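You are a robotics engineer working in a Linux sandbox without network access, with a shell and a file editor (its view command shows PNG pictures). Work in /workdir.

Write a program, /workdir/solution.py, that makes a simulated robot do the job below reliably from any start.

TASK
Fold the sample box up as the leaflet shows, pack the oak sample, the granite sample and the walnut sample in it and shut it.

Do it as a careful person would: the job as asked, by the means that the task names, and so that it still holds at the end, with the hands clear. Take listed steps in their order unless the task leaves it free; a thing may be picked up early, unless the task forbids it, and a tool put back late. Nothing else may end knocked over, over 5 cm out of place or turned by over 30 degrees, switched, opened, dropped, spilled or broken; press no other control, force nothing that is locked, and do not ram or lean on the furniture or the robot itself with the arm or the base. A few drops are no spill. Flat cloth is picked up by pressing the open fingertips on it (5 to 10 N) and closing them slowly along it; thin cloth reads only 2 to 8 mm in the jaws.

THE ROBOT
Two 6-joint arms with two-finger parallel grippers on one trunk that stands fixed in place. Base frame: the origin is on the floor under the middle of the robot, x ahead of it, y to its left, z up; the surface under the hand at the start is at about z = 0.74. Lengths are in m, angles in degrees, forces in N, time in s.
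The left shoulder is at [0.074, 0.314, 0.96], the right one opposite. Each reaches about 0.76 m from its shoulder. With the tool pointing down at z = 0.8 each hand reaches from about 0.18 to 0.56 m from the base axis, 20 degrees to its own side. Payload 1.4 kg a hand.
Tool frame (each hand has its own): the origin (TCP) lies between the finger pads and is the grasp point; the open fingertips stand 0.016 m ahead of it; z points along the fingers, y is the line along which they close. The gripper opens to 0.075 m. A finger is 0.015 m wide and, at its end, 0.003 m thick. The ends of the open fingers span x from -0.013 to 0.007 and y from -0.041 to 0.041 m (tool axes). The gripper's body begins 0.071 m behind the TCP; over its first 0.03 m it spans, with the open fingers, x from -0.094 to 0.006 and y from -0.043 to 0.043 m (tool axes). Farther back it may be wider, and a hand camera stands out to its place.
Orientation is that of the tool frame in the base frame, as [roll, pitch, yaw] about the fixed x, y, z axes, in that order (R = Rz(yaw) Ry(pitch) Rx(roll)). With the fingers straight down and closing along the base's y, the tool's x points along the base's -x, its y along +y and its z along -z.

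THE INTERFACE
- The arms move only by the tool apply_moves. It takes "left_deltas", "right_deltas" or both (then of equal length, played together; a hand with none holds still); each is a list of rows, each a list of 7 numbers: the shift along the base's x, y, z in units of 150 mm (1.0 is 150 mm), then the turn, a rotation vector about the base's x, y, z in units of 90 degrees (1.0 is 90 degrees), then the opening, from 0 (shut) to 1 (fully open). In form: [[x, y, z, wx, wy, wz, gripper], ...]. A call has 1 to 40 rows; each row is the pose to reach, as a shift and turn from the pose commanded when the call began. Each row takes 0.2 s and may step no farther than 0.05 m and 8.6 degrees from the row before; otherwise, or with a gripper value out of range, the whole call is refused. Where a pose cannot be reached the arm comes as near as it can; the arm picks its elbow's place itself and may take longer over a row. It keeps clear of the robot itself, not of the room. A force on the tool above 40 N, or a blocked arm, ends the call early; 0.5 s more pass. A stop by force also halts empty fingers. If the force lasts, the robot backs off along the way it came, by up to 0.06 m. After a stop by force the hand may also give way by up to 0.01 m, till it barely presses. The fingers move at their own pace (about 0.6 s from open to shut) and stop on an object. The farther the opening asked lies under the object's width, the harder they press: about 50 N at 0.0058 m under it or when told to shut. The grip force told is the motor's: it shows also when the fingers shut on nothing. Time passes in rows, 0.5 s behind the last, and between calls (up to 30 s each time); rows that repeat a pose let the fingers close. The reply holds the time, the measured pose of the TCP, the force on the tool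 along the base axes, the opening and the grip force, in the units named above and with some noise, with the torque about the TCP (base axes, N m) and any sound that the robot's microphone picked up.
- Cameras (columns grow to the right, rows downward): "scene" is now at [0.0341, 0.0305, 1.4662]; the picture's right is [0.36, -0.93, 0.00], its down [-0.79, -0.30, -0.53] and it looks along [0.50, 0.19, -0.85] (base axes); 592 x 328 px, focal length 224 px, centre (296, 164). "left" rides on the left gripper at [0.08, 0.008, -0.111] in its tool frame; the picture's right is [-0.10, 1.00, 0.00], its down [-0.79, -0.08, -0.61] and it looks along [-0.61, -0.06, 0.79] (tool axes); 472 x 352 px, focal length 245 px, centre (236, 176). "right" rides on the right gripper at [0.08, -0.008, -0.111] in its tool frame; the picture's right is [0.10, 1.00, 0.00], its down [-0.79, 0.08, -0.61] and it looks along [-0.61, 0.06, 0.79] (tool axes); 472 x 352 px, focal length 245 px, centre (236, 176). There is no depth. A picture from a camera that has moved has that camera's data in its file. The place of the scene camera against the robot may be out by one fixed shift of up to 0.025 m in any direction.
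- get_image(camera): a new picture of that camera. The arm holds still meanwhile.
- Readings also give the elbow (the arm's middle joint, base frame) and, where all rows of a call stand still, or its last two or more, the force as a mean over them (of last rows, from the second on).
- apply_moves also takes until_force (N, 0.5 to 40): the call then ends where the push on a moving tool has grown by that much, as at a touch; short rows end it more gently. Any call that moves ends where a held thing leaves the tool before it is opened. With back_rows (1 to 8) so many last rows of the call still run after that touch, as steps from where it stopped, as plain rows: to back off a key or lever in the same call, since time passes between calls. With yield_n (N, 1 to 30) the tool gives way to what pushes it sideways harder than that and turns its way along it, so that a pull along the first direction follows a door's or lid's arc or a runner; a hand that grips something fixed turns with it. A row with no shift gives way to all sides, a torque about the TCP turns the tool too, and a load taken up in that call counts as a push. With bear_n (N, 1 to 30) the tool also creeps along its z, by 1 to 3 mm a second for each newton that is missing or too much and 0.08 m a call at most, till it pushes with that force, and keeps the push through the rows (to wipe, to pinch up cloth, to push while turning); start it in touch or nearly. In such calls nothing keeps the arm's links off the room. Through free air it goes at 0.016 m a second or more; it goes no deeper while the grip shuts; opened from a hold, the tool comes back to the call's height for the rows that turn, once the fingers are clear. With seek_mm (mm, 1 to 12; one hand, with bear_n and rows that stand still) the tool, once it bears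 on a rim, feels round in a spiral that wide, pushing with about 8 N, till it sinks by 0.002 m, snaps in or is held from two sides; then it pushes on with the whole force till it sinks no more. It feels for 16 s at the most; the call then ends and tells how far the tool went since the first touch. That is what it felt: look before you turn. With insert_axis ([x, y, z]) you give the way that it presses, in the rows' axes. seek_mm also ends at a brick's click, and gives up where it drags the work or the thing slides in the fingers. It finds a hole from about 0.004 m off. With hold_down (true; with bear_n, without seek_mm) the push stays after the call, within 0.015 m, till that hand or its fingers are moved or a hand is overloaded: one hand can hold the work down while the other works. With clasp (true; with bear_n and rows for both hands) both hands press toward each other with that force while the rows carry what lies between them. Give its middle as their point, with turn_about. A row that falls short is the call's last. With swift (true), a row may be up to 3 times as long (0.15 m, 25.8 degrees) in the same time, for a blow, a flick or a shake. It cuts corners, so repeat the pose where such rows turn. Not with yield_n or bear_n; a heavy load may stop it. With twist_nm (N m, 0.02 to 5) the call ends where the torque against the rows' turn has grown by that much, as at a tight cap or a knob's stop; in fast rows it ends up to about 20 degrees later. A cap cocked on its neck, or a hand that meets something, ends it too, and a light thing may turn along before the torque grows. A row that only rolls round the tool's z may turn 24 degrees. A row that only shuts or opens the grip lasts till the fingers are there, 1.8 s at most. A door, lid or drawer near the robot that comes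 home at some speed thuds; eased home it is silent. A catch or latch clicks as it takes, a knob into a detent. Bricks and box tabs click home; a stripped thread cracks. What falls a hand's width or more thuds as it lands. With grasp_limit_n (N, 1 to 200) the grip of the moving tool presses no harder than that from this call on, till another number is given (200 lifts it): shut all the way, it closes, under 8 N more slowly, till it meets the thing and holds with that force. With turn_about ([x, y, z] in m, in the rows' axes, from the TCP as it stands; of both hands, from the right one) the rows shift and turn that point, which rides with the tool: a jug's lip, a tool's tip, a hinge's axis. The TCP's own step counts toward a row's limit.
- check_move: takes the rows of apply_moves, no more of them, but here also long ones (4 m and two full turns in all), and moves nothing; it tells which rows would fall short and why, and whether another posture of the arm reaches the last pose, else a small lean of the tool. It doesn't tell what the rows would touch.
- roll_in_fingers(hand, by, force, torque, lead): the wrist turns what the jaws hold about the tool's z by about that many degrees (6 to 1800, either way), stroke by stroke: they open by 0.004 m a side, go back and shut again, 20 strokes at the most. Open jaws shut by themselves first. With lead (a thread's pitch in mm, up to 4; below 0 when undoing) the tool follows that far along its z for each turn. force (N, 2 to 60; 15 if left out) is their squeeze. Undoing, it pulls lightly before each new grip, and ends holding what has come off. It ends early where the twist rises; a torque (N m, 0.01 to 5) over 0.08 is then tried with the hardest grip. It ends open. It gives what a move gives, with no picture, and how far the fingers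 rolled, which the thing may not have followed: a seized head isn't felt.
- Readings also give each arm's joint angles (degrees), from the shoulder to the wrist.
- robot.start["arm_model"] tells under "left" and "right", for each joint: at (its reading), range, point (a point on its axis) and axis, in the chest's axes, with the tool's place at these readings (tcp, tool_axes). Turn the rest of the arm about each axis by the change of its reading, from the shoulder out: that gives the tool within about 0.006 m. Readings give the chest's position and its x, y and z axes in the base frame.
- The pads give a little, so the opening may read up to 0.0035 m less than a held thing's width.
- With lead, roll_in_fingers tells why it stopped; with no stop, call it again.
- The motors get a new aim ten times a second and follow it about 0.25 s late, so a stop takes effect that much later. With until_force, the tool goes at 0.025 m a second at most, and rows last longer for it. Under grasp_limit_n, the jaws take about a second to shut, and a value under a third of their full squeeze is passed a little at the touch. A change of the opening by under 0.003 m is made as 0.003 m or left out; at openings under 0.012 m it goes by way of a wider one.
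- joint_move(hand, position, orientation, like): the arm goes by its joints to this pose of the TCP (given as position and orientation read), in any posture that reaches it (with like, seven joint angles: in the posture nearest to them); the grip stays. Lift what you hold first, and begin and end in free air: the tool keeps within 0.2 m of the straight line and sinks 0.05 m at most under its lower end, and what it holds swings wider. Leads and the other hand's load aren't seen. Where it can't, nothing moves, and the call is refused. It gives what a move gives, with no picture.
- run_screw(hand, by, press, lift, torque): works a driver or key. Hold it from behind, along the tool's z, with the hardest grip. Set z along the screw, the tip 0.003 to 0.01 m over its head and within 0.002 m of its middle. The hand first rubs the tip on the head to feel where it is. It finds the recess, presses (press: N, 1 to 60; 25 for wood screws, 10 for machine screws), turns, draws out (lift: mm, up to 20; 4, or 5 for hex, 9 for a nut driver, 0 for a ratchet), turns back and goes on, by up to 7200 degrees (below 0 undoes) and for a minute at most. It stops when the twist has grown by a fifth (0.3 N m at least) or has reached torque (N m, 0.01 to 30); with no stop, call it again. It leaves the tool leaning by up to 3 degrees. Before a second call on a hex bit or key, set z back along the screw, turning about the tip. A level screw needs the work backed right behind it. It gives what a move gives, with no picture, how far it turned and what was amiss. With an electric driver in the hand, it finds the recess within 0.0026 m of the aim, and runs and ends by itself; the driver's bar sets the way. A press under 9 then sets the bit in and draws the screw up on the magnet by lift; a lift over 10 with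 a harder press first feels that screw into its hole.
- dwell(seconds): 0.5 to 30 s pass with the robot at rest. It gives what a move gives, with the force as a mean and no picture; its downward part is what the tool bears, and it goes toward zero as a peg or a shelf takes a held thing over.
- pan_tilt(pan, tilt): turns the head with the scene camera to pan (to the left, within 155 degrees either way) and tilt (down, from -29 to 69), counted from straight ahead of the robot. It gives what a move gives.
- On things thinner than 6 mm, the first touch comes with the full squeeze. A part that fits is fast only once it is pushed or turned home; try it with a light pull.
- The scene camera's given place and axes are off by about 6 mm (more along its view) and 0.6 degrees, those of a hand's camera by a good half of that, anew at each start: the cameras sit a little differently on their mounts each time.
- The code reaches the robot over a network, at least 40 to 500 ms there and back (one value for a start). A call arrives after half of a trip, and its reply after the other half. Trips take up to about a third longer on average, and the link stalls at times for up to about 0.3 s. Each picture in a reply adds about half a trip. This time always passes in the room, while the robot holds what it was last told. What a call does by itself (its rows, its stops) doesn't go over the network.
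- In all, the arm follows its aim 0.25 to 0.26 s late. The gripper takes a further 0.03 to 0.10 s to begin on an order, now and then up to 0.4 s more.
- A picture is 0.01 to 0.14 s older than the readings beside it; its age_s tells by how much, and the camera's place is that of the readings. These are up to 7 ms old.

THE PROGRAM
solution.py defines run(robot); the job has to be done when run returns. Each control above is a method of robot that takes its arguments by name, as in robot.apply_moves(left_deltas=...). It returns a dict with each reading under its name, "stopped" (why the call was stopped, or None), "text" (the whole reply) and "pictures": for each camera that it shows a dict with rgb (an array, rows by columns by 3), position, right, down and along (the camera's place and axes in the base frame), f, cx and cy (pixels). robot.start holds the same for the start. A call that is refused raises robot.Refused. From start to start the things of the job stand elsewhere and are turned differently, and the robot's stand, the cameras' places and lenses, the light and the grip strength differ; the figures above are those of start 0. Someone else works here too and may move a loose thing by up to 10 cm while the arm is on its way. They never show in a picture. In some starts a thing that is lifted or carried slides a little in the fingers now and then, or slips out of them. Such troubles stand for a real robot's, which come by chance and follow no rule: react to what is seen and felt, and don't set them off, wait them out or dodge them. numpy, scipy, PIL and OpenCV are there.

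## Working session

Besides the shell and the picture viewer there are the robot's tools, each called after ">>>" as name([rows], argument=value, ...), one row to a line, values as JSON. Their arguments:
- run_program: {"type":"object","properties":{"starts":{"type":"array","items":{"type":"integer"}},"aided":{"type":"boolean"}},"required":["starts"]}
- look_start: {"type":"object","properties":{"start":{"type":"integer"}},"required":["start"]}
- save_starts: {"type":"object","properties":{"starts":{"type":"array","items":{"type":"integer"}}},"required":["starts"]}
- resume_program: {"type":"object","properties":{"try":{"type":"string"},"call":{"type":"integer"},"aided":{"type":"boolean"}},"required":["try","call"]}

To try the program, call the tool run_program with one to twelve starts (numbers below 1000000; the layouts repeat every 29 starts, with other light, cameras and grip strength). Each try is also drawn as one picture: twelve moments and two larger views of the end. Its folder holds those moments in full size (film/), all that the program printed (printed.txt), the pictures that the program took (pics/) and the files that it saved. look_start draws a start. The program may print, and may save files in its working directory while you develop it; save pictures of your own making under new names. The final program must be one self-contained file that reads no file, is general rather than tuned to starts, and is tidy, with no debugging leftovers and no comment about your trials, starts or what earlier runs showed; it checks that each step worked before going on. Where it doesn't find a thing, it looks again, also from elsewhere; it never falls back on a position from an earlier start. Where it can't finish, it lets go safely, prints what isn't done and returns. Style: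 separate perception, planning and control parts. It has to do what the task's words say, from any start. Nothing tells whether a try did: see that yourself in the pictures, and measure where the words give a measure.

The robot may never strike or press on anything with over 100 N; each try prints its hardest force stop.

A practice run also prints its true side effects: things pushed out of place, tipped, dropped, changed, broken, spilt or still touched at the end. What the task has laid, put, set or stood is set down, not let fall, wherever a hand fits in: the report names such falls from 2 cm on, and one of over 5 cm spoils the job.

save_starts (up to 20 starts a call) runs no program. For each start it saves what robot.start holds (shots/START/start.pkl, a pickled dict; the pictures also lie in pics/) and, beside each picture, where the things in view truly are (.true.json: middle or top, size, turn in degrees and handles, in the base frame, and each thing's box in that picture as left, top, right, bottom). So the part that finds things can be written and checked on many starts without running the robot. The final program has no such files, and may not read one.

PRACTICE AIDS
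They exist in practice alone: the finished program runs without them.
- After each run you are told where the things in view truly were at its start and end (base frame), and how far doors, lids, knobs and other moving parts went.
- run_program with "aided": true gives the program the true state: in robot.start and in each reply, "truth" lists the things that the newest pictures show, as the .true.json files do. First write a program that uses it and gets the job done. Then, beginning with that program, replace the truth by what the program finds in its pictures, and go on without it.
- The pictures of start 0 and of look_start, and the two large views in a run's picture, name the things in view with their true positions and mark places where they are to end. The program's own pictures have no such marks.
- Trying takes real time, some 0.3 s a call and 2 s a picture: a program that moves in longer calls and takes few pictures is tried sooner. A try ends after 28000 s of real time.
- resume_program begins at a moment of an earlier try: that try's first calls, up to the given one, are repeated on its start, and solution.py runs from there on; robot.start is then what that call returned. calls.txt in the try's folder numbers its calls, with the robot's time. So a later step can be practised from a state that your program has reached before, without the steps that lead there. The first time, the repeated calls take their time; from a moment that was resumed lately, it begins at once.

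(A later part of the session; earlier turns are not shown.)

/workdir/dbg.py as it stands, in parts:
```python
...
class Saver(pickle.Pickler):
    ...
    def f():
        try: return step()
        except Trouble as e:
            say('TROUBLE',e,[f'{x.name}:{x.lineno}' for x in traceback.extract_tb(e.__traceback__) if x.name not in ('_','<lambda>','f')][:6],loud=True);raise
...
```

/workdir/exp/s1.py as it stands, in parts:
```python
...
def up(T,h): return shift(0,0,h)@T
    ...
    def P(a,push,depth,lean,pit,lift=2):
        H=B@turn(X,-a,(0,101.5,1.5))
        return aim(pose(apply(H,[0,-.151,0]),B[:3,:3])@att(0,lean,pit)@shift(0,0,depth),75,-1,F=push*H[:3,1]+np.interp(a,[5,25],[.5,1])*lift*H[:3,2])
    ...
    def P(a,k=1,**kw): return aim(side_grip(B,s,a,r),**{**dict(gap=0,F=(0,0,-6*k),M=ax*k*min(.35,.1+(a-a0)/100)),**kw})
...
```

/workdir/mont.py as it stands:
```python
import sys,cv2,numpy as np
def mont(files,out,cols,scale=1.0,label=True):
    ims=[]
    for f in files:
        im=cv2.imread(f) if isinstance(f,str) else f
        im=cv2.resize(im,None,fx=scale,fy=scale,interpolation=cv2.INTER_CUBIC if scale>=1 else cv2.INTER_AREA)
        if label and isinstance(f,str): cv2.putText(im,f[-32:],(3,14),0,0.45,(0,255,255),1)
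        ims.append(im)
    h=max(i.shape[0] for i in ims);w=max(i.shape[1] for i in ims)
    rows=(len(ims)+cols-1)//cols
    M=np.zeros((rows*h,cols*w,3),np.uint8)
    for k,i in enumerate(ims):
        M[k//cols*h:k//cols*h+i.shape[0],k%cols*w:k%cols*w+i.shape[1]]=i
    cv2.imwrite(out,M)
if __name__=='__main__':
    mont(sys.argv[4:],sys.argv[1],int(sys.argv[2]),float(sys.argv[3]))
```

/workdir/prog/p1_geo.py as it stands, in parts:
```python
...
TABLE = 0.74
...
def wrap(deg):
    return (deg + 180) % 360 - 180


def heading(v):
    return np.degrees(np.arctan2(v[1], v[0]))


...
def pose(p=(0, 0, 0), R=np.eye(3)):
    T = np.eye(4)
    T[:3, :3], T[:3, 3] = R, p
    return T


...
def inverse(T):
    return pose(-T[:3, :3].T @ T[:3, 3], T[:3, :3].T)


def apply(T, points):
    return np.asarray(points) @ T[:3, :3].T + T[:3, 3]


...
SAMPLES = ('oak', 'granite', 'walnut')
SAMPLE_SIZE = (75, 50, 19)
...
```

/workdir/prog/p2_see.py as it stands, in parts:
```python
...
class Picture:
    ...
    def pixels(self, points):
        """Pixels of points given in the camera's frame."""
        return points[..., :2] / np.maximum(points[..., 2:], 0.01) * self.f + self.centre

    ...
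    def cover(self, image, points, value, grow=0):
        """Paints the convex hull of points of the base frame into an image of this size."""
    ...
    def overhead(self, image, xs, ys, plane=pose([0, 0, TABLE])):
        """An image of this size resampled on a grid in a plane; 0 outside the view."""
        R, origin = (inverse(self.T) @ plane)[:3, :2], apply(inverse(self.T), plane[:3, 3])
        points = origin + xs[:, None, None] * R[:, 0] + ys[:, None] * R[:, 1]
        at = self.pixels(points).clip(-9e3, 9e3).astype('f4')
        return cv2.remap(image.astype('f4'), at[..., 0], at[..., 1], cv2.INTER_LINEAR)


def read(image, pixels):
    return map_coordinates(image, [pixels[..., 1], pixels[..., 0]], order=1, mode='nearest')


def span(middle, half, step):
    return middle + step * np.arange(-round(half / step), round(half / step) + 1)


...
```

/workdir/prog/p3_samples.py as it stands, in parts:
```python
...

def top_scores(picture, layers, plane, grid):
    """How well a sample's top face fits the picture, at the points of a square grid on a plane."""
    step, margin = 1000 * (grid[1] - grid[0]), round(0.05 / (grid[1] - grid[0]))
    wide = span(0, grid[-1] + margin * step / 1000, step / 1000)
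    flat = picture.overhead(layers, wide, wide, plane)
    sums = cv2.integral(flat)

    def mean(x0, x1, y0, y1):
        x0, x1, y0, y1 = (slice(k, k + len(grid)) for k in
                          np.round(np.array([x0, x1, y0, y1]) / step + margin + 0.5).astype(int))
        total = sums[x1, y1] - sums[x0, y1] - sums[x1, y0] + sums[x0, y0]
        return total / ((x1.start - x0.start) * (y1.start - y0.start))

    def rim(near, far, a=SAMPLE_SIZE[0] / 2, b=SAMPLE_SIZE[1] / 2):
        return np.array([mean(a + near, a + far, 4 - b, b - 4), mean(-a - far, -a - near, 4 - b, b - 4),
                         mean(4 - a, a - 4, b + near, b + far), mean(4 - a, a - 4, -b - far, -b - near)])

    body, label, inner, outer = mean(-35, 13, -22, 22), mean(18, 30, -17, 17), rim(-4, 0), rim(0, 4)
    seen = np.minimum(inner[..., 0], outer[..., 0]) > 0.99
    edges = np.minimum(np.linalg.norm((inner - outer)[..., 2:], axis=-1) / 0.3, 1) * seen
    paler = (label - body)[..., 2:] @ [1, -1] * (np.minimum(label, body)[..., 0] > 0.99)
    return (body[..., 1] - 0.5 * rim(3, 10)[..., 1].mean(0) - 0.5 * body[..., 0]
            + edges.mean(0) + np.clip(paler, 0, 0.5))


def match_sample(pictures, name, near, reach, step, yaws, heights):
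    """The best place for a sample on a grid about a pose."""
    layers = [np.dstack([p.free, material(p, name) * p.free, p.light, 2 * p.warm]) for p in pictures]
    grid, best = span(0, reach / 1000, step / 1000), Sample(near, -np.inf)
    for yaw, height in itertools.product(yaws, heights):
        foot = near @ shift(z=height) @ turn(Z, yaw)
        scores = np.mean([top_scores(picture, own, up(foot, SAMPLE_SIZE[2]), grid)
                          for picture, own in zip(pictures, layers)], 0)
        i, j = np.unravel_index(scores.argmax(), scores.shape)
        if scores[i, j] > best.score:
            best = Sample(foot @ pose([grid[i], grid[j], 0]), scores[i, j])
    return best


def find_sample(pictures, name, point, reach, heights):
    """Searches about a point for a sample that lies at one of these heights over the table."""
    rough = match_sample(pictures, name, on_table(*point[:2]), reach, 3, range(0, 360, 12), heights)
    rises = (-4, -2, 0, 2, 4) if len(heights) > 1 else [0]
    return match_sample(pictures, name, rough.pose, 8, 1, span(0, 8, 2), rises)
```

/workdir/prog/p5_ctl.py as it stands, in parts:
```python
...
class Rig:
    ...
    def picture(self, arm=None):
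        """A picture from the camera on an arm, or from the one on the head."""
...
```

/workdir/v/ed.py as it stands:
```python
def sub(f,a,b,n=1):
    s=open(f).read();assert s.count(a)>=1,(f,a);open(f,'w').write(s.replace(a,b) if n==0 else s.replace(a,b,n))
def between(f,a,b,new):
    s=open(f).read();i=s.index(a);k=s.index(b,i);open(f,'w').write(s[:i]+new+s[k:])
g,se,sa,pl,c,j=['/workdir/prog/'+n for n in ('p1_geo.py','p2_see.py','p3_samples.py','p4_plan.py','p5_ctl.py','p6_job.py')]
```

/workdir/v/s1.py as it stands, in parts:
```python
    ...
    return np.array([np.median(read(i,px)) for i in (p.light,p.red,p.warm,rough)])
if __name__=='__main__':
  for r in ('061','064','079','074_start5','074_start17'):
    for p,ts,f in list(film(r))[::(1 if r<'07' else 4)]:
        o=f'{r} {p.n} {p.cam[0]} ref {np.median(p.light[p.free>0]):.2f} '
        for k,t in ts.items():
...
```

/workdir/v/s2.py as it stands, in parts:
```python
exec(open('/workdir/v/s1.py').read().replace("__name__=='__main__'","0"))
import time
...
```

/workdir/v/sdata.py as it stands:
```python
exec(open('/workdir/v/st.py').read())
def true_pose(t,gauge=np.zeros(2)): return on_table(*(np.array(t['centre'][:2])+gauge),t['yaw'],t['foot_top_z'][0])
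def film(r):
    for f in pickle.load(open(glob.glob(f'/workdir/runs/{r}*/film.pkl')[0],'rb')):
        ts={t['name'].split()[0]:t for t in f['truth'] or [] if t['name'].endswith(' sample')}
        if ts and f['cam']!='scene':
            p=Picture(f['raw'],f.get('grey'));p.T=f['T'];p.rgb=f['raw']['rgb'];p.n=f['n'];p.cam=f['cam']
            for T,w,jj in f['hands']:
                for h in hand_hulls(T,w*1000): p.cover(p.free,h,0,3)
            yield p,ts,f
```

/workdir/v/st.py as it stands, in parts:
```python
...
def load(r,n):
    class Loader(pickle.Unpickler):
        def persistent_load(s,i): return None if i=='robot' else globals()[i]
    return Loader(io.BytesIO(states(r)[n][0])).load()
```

>>> run_program(starts=[1,9,46,63,84], aided=true)

```text
start 1: the program ran to its end; ended at 32 s after 21 calls; force stops 0; side effects: none; picture: runs/081_start1/film.png
truly, at the start (base frame, m): sample box middle [0.466, -0.3, 0.741], turned -102.0 degrees; oak sample middle [0.679, 0.131, 0.758], turned -180.0 degrees; sample box inside top [0.468, -0.301, 0.743], turned -102.0 degrees; granite sample middle [0.68, 0.025, 0.758], turned -180.0 degrees; walnut sample middle [0.68, -0.081, 0.758], turned -180.0 degrees; orange work t-shirt middle [0.437, 0.073, 0.751], its own corners (two of the hem, then the upper outer ends) [[0.392, 0.23, 0.749], [0.484, 0.23, 0.75], [0.537, 0.128, 0.75], [0.336, 0.128, 0.75]], the middle of its top edge [0.437, 0.256, 0.742], 28% lying open; sample box inner wall middle [0.313, -0.267, 0.741], turned to -0.0 degrees (shut 90.0, open 0.0); sample box wall top middle [0.34, -0.273, 0.741], turned to -0.0 degrees (shut 90.0, open 0.0); sample box front wall middle [0.367, -0.279, 0.741], turned to -0.0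 degrees (shut 90.0, open 0.0); sample box left front ear middle [0.392, -0.155, 0.741], turned to -0.0 degrees (shut 90.0, open 0.0); sample box right front ear middle [0.339, -0.402, 0.741], turned to -0.0 degrees (shut 90.0, open 0.0); sample box left side middle [0.493, -0.177, 0.741], turned to 0.0 degrees (shut 90.0, open 0.0); sample box right side middle [0.44, -0.424, 0.741], turned to 0.0 degrees (shut 90.0, open 0.0); sample box back wall middle [0.565, -0.321, 0.741], turned to -0.0 degrees (shut 90.0, open 0.0); sample box left back ear middle [0.591, -0.198, 0.741], turned to 0.0 degrees (shut 90.0, open 0.0); sample box right back ear middle [0.538, -0.444, 0.741], turned to 0.0 degrees (shut 90.0, open 0.0)
truly, at the end (base frame, m): sample box middle [0.466, -0.3, 0.741], turned -102.0 degrees; oak sample middle [0.679, 0.131, 0.758], turned -180.0 degrees; sample box inside top [0.468, -0.301, 0.743], turned -102.0 degrees; granite sample middle [0.68, 0.025, 0.758], turned -180.0 degrees; walnut sample middle [0.68, -0.081, 0.758], turned -180.0 degrees; sample box left back ear middle [0.591, -0.198, 0.741], turned to 0.0 degrees (shut 90.0, open 0.0); sample board middle [0.68, 0.025, 0.744], turned -180.0 degrees; sample box left lid wing middle [0.686, -0.229, 0.741], turned to 0.0 degrees (shut 90.0, open 0.0); sample box left side middle [0.493, -0.177, 0.741], turned to 0.0 degrees (shut 90.0, open 0.0); sample box back wall middle [0.565, -0.321, 0.741], turned to -0.0 degrees (shut 90.0, open 0.0); sample box lid middle [0.659, -0.342, 0.741], turned to 0.0 degrees (shut 90.0, open 0.0); sample box left front ear middle [0.392, -0.155, 0.741], turned to -0.0 degrees (shut 90.0, open 0.0); orange work t-shirt middle [0.437, 0.073, 0.751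], its own corners (two of the hem, then the upper outer ends) [[0.392, 0.23, 0.749], [0.484, 0.23, 0.75], [0.537, 0.128, 0.75], [0.336, 0.128, 0.75]], the middle of its top edge [0.437, 0.256, 0.742], 28% lying open; sample box lid flap middle [0.748, -0.361, 0.741], turned to 0.0 degrees (shut 90.0, open 0.0); sample box front wall middle [0.367, -0.279, 0.741], turned to -0.0 degrees (shut 90.0, open 0.0); sample box wall top middle [0.34, -0.273, 0.741], turned to -0.0 degrees (shut 90.0, open 0.0)
truly, parts that move: sample box inner wall turns from 90 (shut) to 0 (open) degrees: -0 at the start, -0 to -0 on the way, -0 at the end; sample box wall top turns from 90 (shut) to 0 (open) degrees: -0 at the start, -0 to -0 on the way, -0 at the end; sample box front wall turns from 90 (shut) to 0 (open) degrees: -0 at the start, -0 to -0 on the way, -0 at the end; sample box left front ear turns from 90 (shut) to 0 (open) degrees: -0 at the start, -0 to -0 on the way, -0 at the end; sample box right front ear turns from 90 (shut) to 0 (open) degrees: -0 at the start, -0 to -0 on the way, -0 at the end; sample box left side turns from 90 (shut) to 0 (open) degrees: 0 at the start, 0 to 0 on the way, 0 at the end; sample box right side turns from 90 (shut) to 0 (open) degrees: 0 at the start, 0 to 0 on the way, 0 at the end; sample box back wall turns from 90 (shut) to 0 (open) degrees: -0 at the start, -0 to -0 on the way, -0 at the end
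oak left 10; granite left 20; walnut right 10;

start 9: the program ran to its end; ended at 33 s after 20 calls; force stops 0; side effects: none; picture: runs/081_start9/film.png
truly, at the start (base frame, m): sample box middle [0.32, -0.207, 0.741], turned -97.0 degrees; oak sample middle [0.612, 0.017, 0.758], turned 18.0 degrees; sample box inside top [0.321, -0.207, 0.743], turned -97.0 degrees; granite sample middle [0.579, 0.117, 0.758], turned 18.0 degrees; walnut sample middle [0.546, 0.218, 0.758], turned 18.0 degrees; sample box left side middle [0.335, -0.082, 0.741], turned to 0.0 degrees (shut 90.0, open 0.0); sample box front wall middle [0.219, -0.195, 0.741], turned to -0.0 degrees (shut 90.0, open 0.0); sample box left front ear middle [0.233, -0.07, 0.741], turned to -0.0 degrees (shut 90.0, open 0.0); sample box wall top middle [0.191, -0.191, 0.741], turned to -0.0 degrees (shut 90.0, open 0.0); sample box back wall middle [0.42, -0.219, 0.741], turned to -0.0 degrees (shut 90.0, open 0.0); sample box left back ear middle [0.435, -0.094, 0.741], turned to 0.0 degrees (shut 90.0, open 0.0); sample box inner wall middle [0.164, -0.188, 0.741], turned to -0.0 degrees (shut 90.0, open 0.0); sample box right side middle [0.305, -0.332, 0.741], turned to 0.0 degrees (shut 90.0, open 0.0); sample box right front ear middle [0.203, -0.32, 0.741], turned to -0.0 degrees (shut 90.0, open 0.0); sample box right back ear middle [0.405, -0.344, 0.741], turned to 0.0 degrees (shut 90.0, open 0.0); sample box lid middle [0.515, -0.231, 0.741], turned to 0.0 degrees (shut 90.0, open 0.0)
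truly, at the end (base frame, m): sample box middle [0.32, -0.207, 0.741], turned -97.0 degrees; oak sample middle [0.612, 0.017, 0.758], turned 18.0 degrees; sample box inside top [0.321, -0.207, 0.743], turned -97.0 degrees; granite sample middle [0.579, 0.117, 0.758], turned 18.0 degrees; walnut sample middle [0.546, 0.218, 0.758], turned 18.0 degrees; sample board middle [0.579, 0.117, 0.744], turned 18.0 degrees; orange work t-shirt middle [0.337, 0.173, 0.751], its own corners (two of the hem, then the upper outer ends) [[0.292, 0.33, 0.749], [0.384, 0.33, 0.75], [0.437, 0.228, 0.75], [0.236, 0.228, 0.75]], the middle of its top edge [0.337, 0.356, 0.742], 28% lying open; sample box right side middle [0.305, -0.332, 0.741], turned to 0.0 degrees (shut 90.0, open 0.0); sample box right front ear middle [0.203, -0.32, 0.741], turned to -0.0 degrees (shut 90.0, open 0.0); sample box right back ear middle [0.405, -0.344, 0.741], turned to 0.0 degrees (shut 90.0, open 0.0); sample box leaflet middle [0.704, 0.51, 0.875], turned -90.0 degrees; sample box left back ear middle [0.435, -0.094, 0.741], turned to 0.0 degrees (shut 90.0, open 0.0); sample box left lid wing middle [0.532, -0.116, 0.741], turned to 0.0 degrees (shut 90.0, open 0.0); sample box right lid wing middle [0.505, -0.346, 0.741], turned to 0.0 degrees (shut 90.0, open 0.0); sample box front wall middle [0.219, -0.195, 0.741], turned to -0.0 degrees (shut 90.0, open 0.0); sample box left side middle [0.335, -0.082, 0.741], turned to 0.0 degrees (shut 90.0, open 0.0)
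truly, parts that move: sample box left side turns from 90 (shut) to 0 (open) degrees: 0 at the start, 0 to 0 on the way, 0 at the end; sample box front wall turns from 90 (shut) to 0 (open) degrees: -0 at the start, -0 to -0 on the way, -0 at the end; sample box left front ear turns from 90 (shut) to 0 (open) degrees: -0 at the start, -0 to -0 on the way, -0 at the end; sample box wall top turns from 90 (shut) to 0 (open) degrees: -0 at the start, -0 to -0 on the way, -0 at the end; sample box back wall turns from 90 (shut) to 0 (open) degrees: -0 at the start, -0 to -0 on the way, -0 at the end; sample box left back ear turns from 90 (shut) to 0 (open) degrees: 0 at the start, 0 to 0 on the way, 0 at the end; sample box inner wall turns from 90 (shut) to 0 (open) degrees: -0 at the start, -0 to -0 on the way, -0 at the end; sample box right side turns from 90 (shut) to 0 (open) degrees: 0 at the start, 0 to 0 on the way, 0 at the end
oak left 3; granite left 1; walnut left 1;

start 46: the program ran to its end; ended at 31 s after 20 calls; force stops 0; side effects: none; picture: runs/081_start46/film.png
truly, at the start (base frame, m): sample box middle [0.45, -0.129, 0.741], turned -120.0 degrees; oak sample middle [0.626, 0.289, 0.758], turned 178.0 degrees; sample box inside top [0.452, -0.13, 0.743], turned -120.0 degrees; granite sample middle [0.622, 0.183, 0.758], turned 178.0 degrees; walnut sample middle [0.619, 0.077, 0.758], turned 178.0 degrees; sample box wall top middle [0.339, -0.064, 0.741], turned to -0.0 degrees (shut 90.0, open 0.0); sample box front wall middle [0.363, -0.078, 0.741], turned to -0.0 degrees (shut 90.0, open 0.0); sample box inner wall middle [0.315, -0.05, 0.741], turned to -0.0 degrees (shut 90.0, open 0.0); sample box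 right front ear middle [0.298, -0.186, 0.741], turned to -0.0 degrees (shut 90.0, open 0.0); sample box right side middle [0.387, -0.238, 0.741], turned to 0.0 degrees (shut 90.0, open 0.0); sample box left front ear middle [0.426, 0.031, 0.741], turned to -0.0 degrees (shut 90.0, open 0.0); sample box left side middle [0.514, -0.02, 0.741], turned to 0.0 degrees (shut 90.0, open 0.0); sample box back wall middle [0.538, -0.18, 0.741], turned to -0.0 degrees (shut 90.0, open 0.0); sample box right back ear middle [0.474, -0.289, 0.741], turned to 0.0 degrees (shut 90.0, open 0.0); sample box left back ear middle [0.601, -0.071, 0.741], turned to 0.0 degrees (shut 90.0, open 0.0); orange work t-shirt middle [0.437, 0.223, 0.751], its own corners (two of the hem, then the upper outer ends) [[0.391, 0.38, 0.749], [0.483, 0.38, 0.75], [0.537, 0.278, 0.75], [0.336, 0.278, 0.75]], the middle of its top edge [0.437, 0.406, 0.742], 28% lying open
truly, at the end (base frame, m): sample box middle [0.45, -0.129, 0.741], turned -120.0 degrees; oak sample middle [0.626, 0.289, 0.758], turned 178.0 degrees; sample box inside top [0.452, -0.13, 0.743], turned -120.0 degrees; granite sample middle [0.622, 0.183, 0.758], turned 178.0 degrees; walnut sample middle [0.619, 0.077, 0.758], turned 178.0 degrees; sample board middle [0.622, 0.183, 0.744], turned 178.0 degrees; sample box left side middle [0.514, -0.02, 0.741], turned to 0.0 degrees (shut 90.0, open 0.0); sample box left back ear middle [0.601, -0.071, 0.741], turned to 0.0 degrees (shut 90.0, open 0.0); sample box left front ear middle [0.426, 0.031, 0.741], turned to -0.0 degrees (shut 90.0, open 0.0); orange work t-shirt middle [0.437, 0.223, 0.751], its own corners (two of the hem, then the upper outer ends) [[0.391, 0.38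, 0.749], [0.483, 0.38, 0.75], [0.537, 0.278, 0.75], [0.336, 0.278, 0.75]], the middle of its top edge [0.437, 0.406, 0.742], 28% lying open; sample box left lid wing middle [0.682, -0.131, 0.741], turned to 0.0 degrees (shut 90.0, open 0.0); sample box back wall middle [0.538, -0.18, 0.741], turned to -0.0 degrees (shut 90.0, open 0.0); sample box front wall middle [0.363, -0.078, 0.741], turned to -0.0 degrees (shut 90.0, open 0.0); sample box wall top middle [0.339, -0.064, 0.741], turned to -0.0 degrees (shut 90.0, open 0.0); sample box inner wall middle [0.315, -0.05, 0.741], turned to -0.0 degrees (shut 90.0, open 0.0); sample box lid middle [0.621, -0.229, 0.741], turned to 0.0 degrees (shut 90.0, open 0.0)
truly, parts that move: sample box wall top turns from 90 (shut) to 0 (open) degrees: -0 at the start, -0 to -0 on the way, -0 at the end; sample box front wall turns from 90 (shut) to 0 (open) degrees: -0 at the start, -0 to -0 on the way, -0 at the end; sample box inner wall turns from 90 (shut) to 0 (open) degrees: -0 at the start, -0 to -0 on the way, -0 at the end; sample box right front ear turns from 90 (shut) to 0 (open) degrees: -0 at the start, -0 to -0 on the way, -0 at the end; sample box right side turns from 90 (shut) to 0 (open) degrees: 0 at the start, 0 to 0 on the way, 0 at the end; sample box left front ear turns from 90 (shut) to 0 (open) degrees: -0 at the start, -0 to -0 on the way, -0 at the end; sample box left side turns from 90 (shut) to 0 (open) degrees: 0 at the start, 0 to 0 on the way, 0 at the end; sample box back wall turns from 90 (shut) to 0 (open) degrees: -0 at the start, -0 to -0 on the way, -0 at the end
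oak left 3; granite left 3; walnut left 3;

start 63: the program ran to its end; ended at 31 s after 21 calls; force stops 0; side effects: none; picture: runs/081_start63/film.png
truly, at the start (base frame, m): sample box middle [0.338, -0.361, 0.741], turned -80.0 degrees; oak sample middle [0.529, 0.084, 0.758], turned 179.0 degrees; sample box inside top [0.34, -0.361, 0.743], turned -80.0 degrees; granite sample middle [0.528, -0.022, 0.758], turned 179.0 degrees; walnut sample middle [0.527, -0.128, 0.758], turned 179.0 degrees; sample box left side middle [0.317, -0.237, 0.741], turned to 0.0 degrees (shut 90.0, open 0.0); sample box front wall middle [0.239, -0.379, 0.741], turned to -0.0 degrees (shut 90.0, open 0.0); sample box left front ear middle [0.216, -0.255, 0.741], turned to -0.0 degrees (shut 90.0, open 0.0); sample box wall top middle [0.211, -0.383, 0.741], turned to -0.0 degrees (shut 90.0, open 0.0); sample box back wall middle [0.438, -0.344, 0.741], turned to -0.0 degrees (shut 90.0, open 0.0); sample box left back ear middle [0.416, -0.22, 0.741], turned to 0.0 degrees (shut 90.0, open 0.0); sample box inner wall middle [0.184, -0.388, 0.741], turned to -0.0 degrees (shut 90.0, open 0.0); sample box right side middle [0.36, -0.486, 0.741], turned to 0.0 degrees (shut 90.0, open 0.0); sample box right front ear middle [0.259, -0.503, 0.741], turned to -0.0 degrees (shut 90.0, open 0.0); sample box right back ear middle [0.459, -0.468, 0.741], turned to 0.0 degrees (shut 90.0, open 0.0); sample box lid middle [0.533, -0.328, 0.741], turned to 0.0 degrees (shut 90.0, open 0.0)
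truly, at the end (base frame, m): sample box middle [0.338, -0.361, 0.741], turned -80.0 degrees; oak sample middle [0.529, 0.084, 0.758], turned 179.0 degrees; sample box inside top [0.34, -0.361, 0.743], turned -80.0 degrees; granite sample middle [0.528, -0.022, 0.758], turned 179.0 degrees; walnut sample middle [0.527, -0.128, 0.758], turned 179.0 degrees; sample box left lid wing middle [0.516, -0.213, 0.741], turned to 0.0 degrees (shut 90.0, open 0.0); sample board middle [0.528, -0.022, 0.744], turned 179.0 degrees; sample box left back ear middle [0.416, -0.22, 0.741], turned to 0.0 degrees (shut 90.0, open 0.0); sample box lid middle [0.533, -0.328, 0.741], turned to 0.0 degrees (shut 90.0, open 0.0); sample box lid flap middle [0.623, -0.312, 0.741], turned to 0.0 degrees (shut 90.0, open 0.0); sample box back wall middle [0.438, -0.344, 0.741], turned to -0.0 degrees (shut 90.0, open 0.0); sample box left side middle [0.317, -0.237, 0.741], turned to 0.0 degrees (shut 90.0, open 0.0); orange work t-shirt middle [0.337, 0.023, 0.751], its own corners (two of the hem, then the upper outer ends) [[0.292, 0.18, 0.749], [0.383, 0.18, 0.75], [0.437, 0.078, 0.75], [0.236, 0.078, 0.75]], the middle of its top edge [0.337, 0.206, 0.742], 28% lying open; sample box right lid wing middle [0.556, -0.441, 0.741], turned to 0.0 degrees (shut 90.0, open 0.0); sample box left front ear middle [0.216, -0.255, 0.741], turned to -0.0 degrees (shut 90.0, open 0.0); sample box front wall middle [0.239, -0.379, 0.741], turned to -0.0 degrees (shut 90.0, open 0.0)
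truly, parts that move: sample box left side turns from 90 (shut) to 0 (open) degrees: 0 at the start, 0 to 0 on the way, 0 at the end; sample box front wall turns from 90 (shut) to 0 (open) degrees: -0 at the start, -0 to -0 on the way, -0 at the end; sample box left front ear turns from 90 (shut) to 0 (open) degrees: -0 at the start, -0 to -0 on the way, -0 at the end; sample box wall top turns from 90 (shut) to 0 (open) degrees: -0 at the start, -0 to -0 on the way, -0 at the end; sample box back wall turns from 90 (shut) to 0 (open) degrees: -0 at the start, -0 to -0 on the way, -0 at the end; sample box left back ear turns from 90 (shut) to 0 (open) degrees: 0 at the start, 0 to 0 on the way, 0 at the end; sample box inner wall turns from 90 (shut) to 0 (open) degrees: -0 at the start, -0 to -0 on the way, -0 at the end; sample box right side turns from 90 (shut) to 0 (open) degrees: 0 at the start, 0 to 0 on the way, 0 at the end
oak left 1; granite right 1; walnut right 1;

start 84: the program ran to its end; ended at 26 s after 20 calls; force stops 0; side effects: none; picture: runs/081_start84/film.png
truly, at the start (base frame, m): sample box middle [0.397, -0.27, 0.741], turned -92.0 degrees; oak sample middle [0.571, 0.187, 0.758], turned -170.0 degrees; sample box inside top [0.399, -0.27, 0.743], turned -92.0 degrees; granite sample middle [0.589, 0.082, 0.758], turned -170.0 degrees; walnut sample middle [0.607, -0.022, 0.758], turned -170.0 degrees; sample box front wall middle [0.296, -0.266, 0.741], turned to -0.0 degrees (shut 90.0, open 0.0); sample box wall top middle [0.268, -0.265, 0.741], turned to -0.0 degrees (shut 90.0, open 0.0); sample box inner wall middle [0.241, -0.263, 0.741], turned to -0.0 degrees (shut 90.0, open 0.0); sample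 box left front ear middle [0.3, -0.14, 0.741], turned to -0.0 degrees (shut 90.0, open 0.0); sample box left side middle [0.402, -0.143, 0.741], turned to 0.0 degrees (shut 90.0, open 0.0); sample box right front ear middle [0.29, -0.391, 0.741], turned to -0.0 degrees (shut 90.0, open 0.0); sample box right side middle [0.392, -0.396, 0.741], turned to 0.0 degrees (shut 90.0, open 0.0); sample box back wall middle [0.498, -0.273, 0.741], turned to -0.0 degrees (shut 90.0, open 0.0); sample box left back ear middle [0.503, -0.148, 0.741], turned to 0.0 degrees (shut 90.0, open 0.0); sample box right back ear middle [0.493, -0.399, 0.741], turned to 0.0 degrees (shut 90.0, open 0.0); sample box lid middle [0.594, -0.277, 0.741], turned to 0.0 degrees (shut 90.0, open 0.0)
truly, at the end (base frame, m): sample box middle [0.397, -0.27, 0.741], turned -92.0 degrees; oak sample middle [0.571, 0.187, 0.758], turned -170.0 degrees; sample box inside top [0.399, -0.27, 0.743], turned -92.0 degrees; granite sample middle [0.589, 0.082, 0.758], turned -170.0 degrees; walnut sample middle [0.607, -0.022, 0.758], turned -170.0 degrees; sample board middle [0.589, 0.082, 0.744], turned -170.0 degrees; sample box left lid wing middle [0.602, -0.162, 0.741], turned to 0.0 degrees (shut 90.0, open 0.0); sample box left back ear middle [0.503, -0.148, 0.741], turned to 0.0 degrees (shut 90.0, open 0.0); sample box left side middle [0.402, -0.143, 0.741], turned to 0.0 degrees (shut 90.0, open 0.0); sample box right front ear middle [0.29, -0.391, 0.741], turned to -0.0 degrees (shut 90.0, open 0.0); orange work t-shirt middle [0.337, 0.123, 0.751], its own corners (two of the hem, then the upper outer ends) [[0.291, 0.28, 0.749], [0.383, 0.28, 0.75], [0.437, 0.178, 0.75], [0.236, 0.178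, 0.75]], the middle of its top edge [0.337, 0.306, 0.742], 28% lying open; sample box right side middle [0.392, -0.396, 0.741], turned to 0.0 degrees (shut 90.0, open 0.0); sample box lid middle [0.594, -0.277, 0.741], turned to 0.0 degrees (shut 90.0, open 0.0); sample box back wall middle [0.498, -0.273, 0.741], turned to -0.0 degrees (shut 90.0, open 0.0); sample box lid flap middle [0.686, -0.281, 0.741], turned to 0.0 degrees (shut 90.0, open 0.0); sample box wall top middle [0.268, -0.265, 0.741], turned to -0.0 degrees (shut 90.0, open 0.0)
truly, parts that move: sample box front wall turns from 90 (shut) to 0 (open) degrees: -0 at the start, -0 to -0 on the way, -0 at the end; sample box wall top turns from 90 (shut) to 0 (open) degrees: -0 at the start, -0 to -0 on the way, -0 at the end; sample box inner wall turns from 90 (shut) to 0 (open) degrees: -0 at the start, -0 to -0 on the way, -0 at the end; sample box left front ear turns from 90 (shut) to 0 (open) degrees: -0 at the start, -0 to -0 on the way, -0 at the end; sample box left side turns from 90 (shut) to 0 (open) degrees: 0 at the start, 0 to 0 on the way, 0 at the end; sample box right front ear turns from 90 (shut) to 0 (open) degrees: -0 at the start, -0 to -0 on the way, -0 at the end; sample box right side turns from 90 (shut) to 0 (open) degrees: 0 at the start, 0 to 0 on the way, 0 at the end; sample box back wall turns from 90 (shut) to 0 (open) degrees: -0 at the start, -0 to -0 on the way, -0 at the end
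oak left 1; granite left 1; walnut left 3;
```

```bash
cd /workdir; python3 - <<'EOF'
exec(open('/workdir/v/ed.py').read())
between(sa,"def top_scores","def match_sample",'''def sample_scores(picture, layers, foot, grid):
    """How well a sample fits the picture, at the points of a square grid about a pose.

    Its material has to fill its top and end at its outline, and its edges and label have to show.
    """
    step, (a, b) = 1000 * (grid[1] - grid[0]), np.array(SAMPLE_SIZE[:2]) / 2
    margin = round(50 / step)
    wide = span(0, grid[-1] + margin * step / 1000, step / 1000)
    top, bottom = (cv2.integral(picture.overhead(layers, wide, wide, up(foot, z)))
                   for z in (SAMPLE_SIZE[2], 0))

    def mean(sums, *limits):
        x0, x1, y0, y1 = np.round(np.array(limits) / step + margin + 0.5).astype(int)
        strip = sums[x1:x1 + len(grid)] - sums[x0:x0 + len(grid)]
        return (strip[:, y1:y1 + len(grid)] - strip[:, y0:y0 + len(grid)]) / ((x1 - x0) * (y1 - y0))

    def rim(sums, near, far):
        return np.array([mean(sums, a + near, a + far, 4 - b, b - 4),
                         mean(sums, -a - far, -a - near, 4 - b, b - 4),
                         mean(sums, 4 - a, a - 4, b + near, b + far),
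                         mean(sums, 4 - a, a - 4, -b - far, -b - near)])

    def edges(sums):
        inner, outer = rim(sums, -4, 0), rim(sums, 0, 4)
        seen = np.minimum(inner, outer)[..., 0] > 0.99
        return np.tanh(np.linalg.norm((inner - outer)[..., 2:], axis=-1) / 0.25) * seen

    eye = apply(inverse(foot), picture.T[:3, 3])
    x, y = np.meshgrid(1000 * (eye[0] - grid), 1000 * (eye[1] - grid), indexing='ij')
    faces = np.array([x > a, -x > a, y > b, -y > b])
    outline = (edges(top) + np.where(faces, edges(bottom), edges(top))).mean(0) / 2
    around = np.where(faces, rim(bottom, 3, 10)[..., 1], rim(top, 3, 10)[..., 1]).mean(0)
    body, label = mean(top, -35, 13, -22, 22), mean(top, 18, 30, -17, 17)
    paler = (label - body)[..., 2:] @ [1, -1] * (np.minimum(label, body)[..., 0] > 0.99)
    if TERMS is not None: TERMS[:]=[t[len(grid)//2,len(grid)//2] for t in (body[...,1],around,outline,paler)]
    return body[..., 1] - around + outline + np.clip(paler, 0, 0.3)


TERMS=None
''')
sub(sa,"top_scores(picture, own, up(foot, SAMPLE_SIZE[2]), grid)","sample_scores(picture, own, foot, grid)")
EOF
cat > v/s3.py <<'EOF'
exec(open('/workdir/v/s1.py').read().replace("__name__=='__main__'","0"))
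import time,sys
from mont import mont
from multiprocessing import Pool
cv2.setNumThreads(1)
COL=dict(zip(SAMPLES,((0,255,255),(0,255,0),(255,0,255))))
def draw(p,S,col):
    px=p.pixels(apply(inverse(p.T)@S,np.array([[-37,-25,19],[37,-25,19],[37,25,19],[-37,25,19]])/1000))
    cv2.polylines(p.show,[np.round(px*16).astype('i4')],True,col,1,cv2.LINE_AA,4)
def terms(p,k,S):
    global TERMS;TERMS=[];match_sample([p],k,S.pose,1,1,[0],[0]);t=np.array(TERMS);TERMS=None;return t
def one(a):
    r,(p,ts,f)=a;p.show=(255*(p.rgb[:,:,::-1]/255.)**.75).astype('u1').copy();out=[]
    for k in SAMPLES:
        t=ts.get(k);q=copy.copy(p);q.free=p.free.copy();S=None
        if t:
            T=true_pose(t,f.get('gauge',np.zeros(2)));h=round(1000*(T[2,3]-TABLE))
            if h<35:
                S=find_sample([p],k,T[:3,3],51,[h]);m=np.zeros_like(p.free);p.cover(m,apply(S.pose,np.array(list(itertools.product((-37,37),(-25,25),(0,19))))/1000),1)
                px=p.pixels(apply(inverse(p.T),T[:3,3]))
                vis=(m*p.free).sum()/max(m.sum(),1)>.97 and (np.abs(px-p.centre)<p.centre-40).all()
                if vis: draw(p,S.pose,COL[k]);out.append((r,p.n,k,'true',S.score,terms(p,k,S),np.linalg.norm(T[:3,3]-p.T[:3,3]),(S.pose-T)[:3,3]*1000,wrap(2*(heading(S.pose[:,0])-t['yaw']-90))/2))
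                p.cover(q.free,apply(S.pose,np.array(list(itertools.product((-37,37),(-25,25),(0,19))))/1000),0,2)
            else: continue
        pt=f.get('point',apply(p.T,np.array([0,-.3,1])*(TABLE-p.T[2,3])/(p.T[2,:3]@[0,-.3,1])))
        F=find_sample([q],k,pt,150,[9]);out.append((r,p.n,k,'false',F.score,terms(q,k,F)))
        if F.score>1.2: draw(p,F.pose,(0,0,255))
    im=p.show[::-1,::-1].copy();cv2.putText(im,f'{r} {p.n}',(3,14),0,.5,(0,255,255),1)
    return out,im
if __name__=='__main__':
    jobs=[(r,x) for r in ('081_start1','081_start9','081_start46','081_start63','081_start84') for x in film(r) if 'point' in x[2]]+[('061',x) for x in film('061') if x[0].n>325]+[('079',x) for x in list(film('079'))[-5:]]
    t0=time.time()
    with Pool(4) as P: res=P.map(one,jobs)
    pickle.dump(res,open('v/res.pkl','wb'));rows=[o for out,_ in res for o in out];print(len(jobs),time.time()-t0)
    for k in SAMPLES:
        T=sorted((o for o in rows if o[2]==k and o[3]=='true'),key=lambda o:o[4]);F=sorted((o for o in rows if o[2]==k and o[3]=='false'),key=lambda o:-o[4])
        print(k,len(T),'median',round(np.median([o[4] for o in T]),2),np.median([o[5] for o in T],0))
        for o in T[:5]: print('  T',o[0],o[1],f'{o[4]:.2f}',o[5],f'{o[6]:.2f}',o[7].round(),round(o[8]))
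        for o in F[:4]: print('  F',o[0],o[1],f'{o[4]:.2f}',o[5])
EOF
nproc; python3 v/s3.py
```

```text
2
61 38.3713116645813
oak 33 median 1.89 [0.99 0.1  0.79 0.69]
  T 061 365 0.96 [0.21 0.17 0.62 2.07] 0.17 [ 9. 55.  0.] -30
  T 081_start9 16 1.41 [0.57 0.03 0.58 0.29] 0.19 [  8. -45.   0.] 80
  T 081_start1 10 1.50 [0.87 0.1  0.43 0.54] 0.41 [0. 8. 0.] -36
  T 081_start63 14 1.53 [0.27 0.   0.96 0.85] 0.36 [ -8. -11.   0.] 5
  T 081_start84 16 1.54 [0.46 0.1  0.92 0.26] 0.20 [-3. -7.  0.] 0
  F 061 368 1.81 [1.   0.08 0.59 0.3 ]
  F 061 385 1.52 [0.86 0.15 0.52 0.29]
  F 061 380 1.47 [0.56 0.01 0.63 0.3 ]
  F 061 362 1.45 [0.65 0.11 0.61 0.5 ]
granite 33 median 1.99 [0.99 0.04 0.75 0.4 ]
  T 061 332 0.82 [0.38 0.19 0.33 0.53] 0.25 [32. 22.  0.] 20
  T 061 388 0.85 [0.17 0.   0.38 0.42] 0.15 [-47.  41.   0.] -72
  T 061 334 0.97 [0.61 0.09 0.34 0.11] 0.28 [ 40. -44.   0.] -78
  T 079 732 1.51 [0.99 0.15 0.38 0.47] 0.62 [  4. -31.   0.] 88
  T 081_start1 21 1.59 [0.86 0.14 0.56 0.36] 0.28 [ -8. -21.   0.] -12
  F 081_start84 8 1.49 [0.89 0.11 0.42 0.29]
  F 061 374 1.41 [0.99 0.16 0.28 0.3 ]
  F 081_start1 21 1.38 [0.8  0.01 0.29 0.3 ]
  F 061 376 1.30 [0.97 0.26 0.29 0.3 ]
walnut 37 median 1.86 [0.99 0.17 0.77 0.95]
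  T 061 355 0.57 [0.02 0.01 0.27 0.72] 0.25 [-71.  29.   0.] 8
  T 061 334 0.61 [0.03 0.02 0.3  0.46] 0.38 [ 42. -42.   0.] 18
  T 061 330 0.77 [0.13 0.01 0.35 0.58] 0.36 [34. 44.  0.] -84
  T 061 353 0.92 [0.33 0.02 0.31 0.95] 0.25 [33. 35.  0.] -76
  T 061 351 0.96 [0.48 0.05 0.23 1.7 ] 0.26 [21. 56.  0.] -62
  F 081_start63 12 1.68 [0.7  0.1  0.77 0.58]
  F 081_start63 14 1.61 [0.83 0.06 0.55 0.34]
  F 081_start46 10 1.59 [0.8  0.02 0.51 0.44]
  F 079 739 1.54 [0.69 0.15 0.71 1.48]
```

```bash
cd /workdir; cat > v/s4.py <<'EOF'
import pickle,sys
from mont import mont
res=pickle.load(open('v/res.pkl','rb'));want=[tuple(a.split(':')) for a in sys.argv[1:]]
mont([im for r,n in want for out,im in res if out and out[0][0].endswith(r) and out[0][1]==int(n)],'v/a.png',4,1.0)
EOF
PYTHONSAFEPATH= python3 -c "
import sys;sys.argv=['x','061:365','start9:16','start1:10','start63:14','start84:16','061:368','061:385','061:380','start1:21','start84:8','start63:12','start46:10'];exec(open('v/s4.py').read())"
```

```text
(no output)
```

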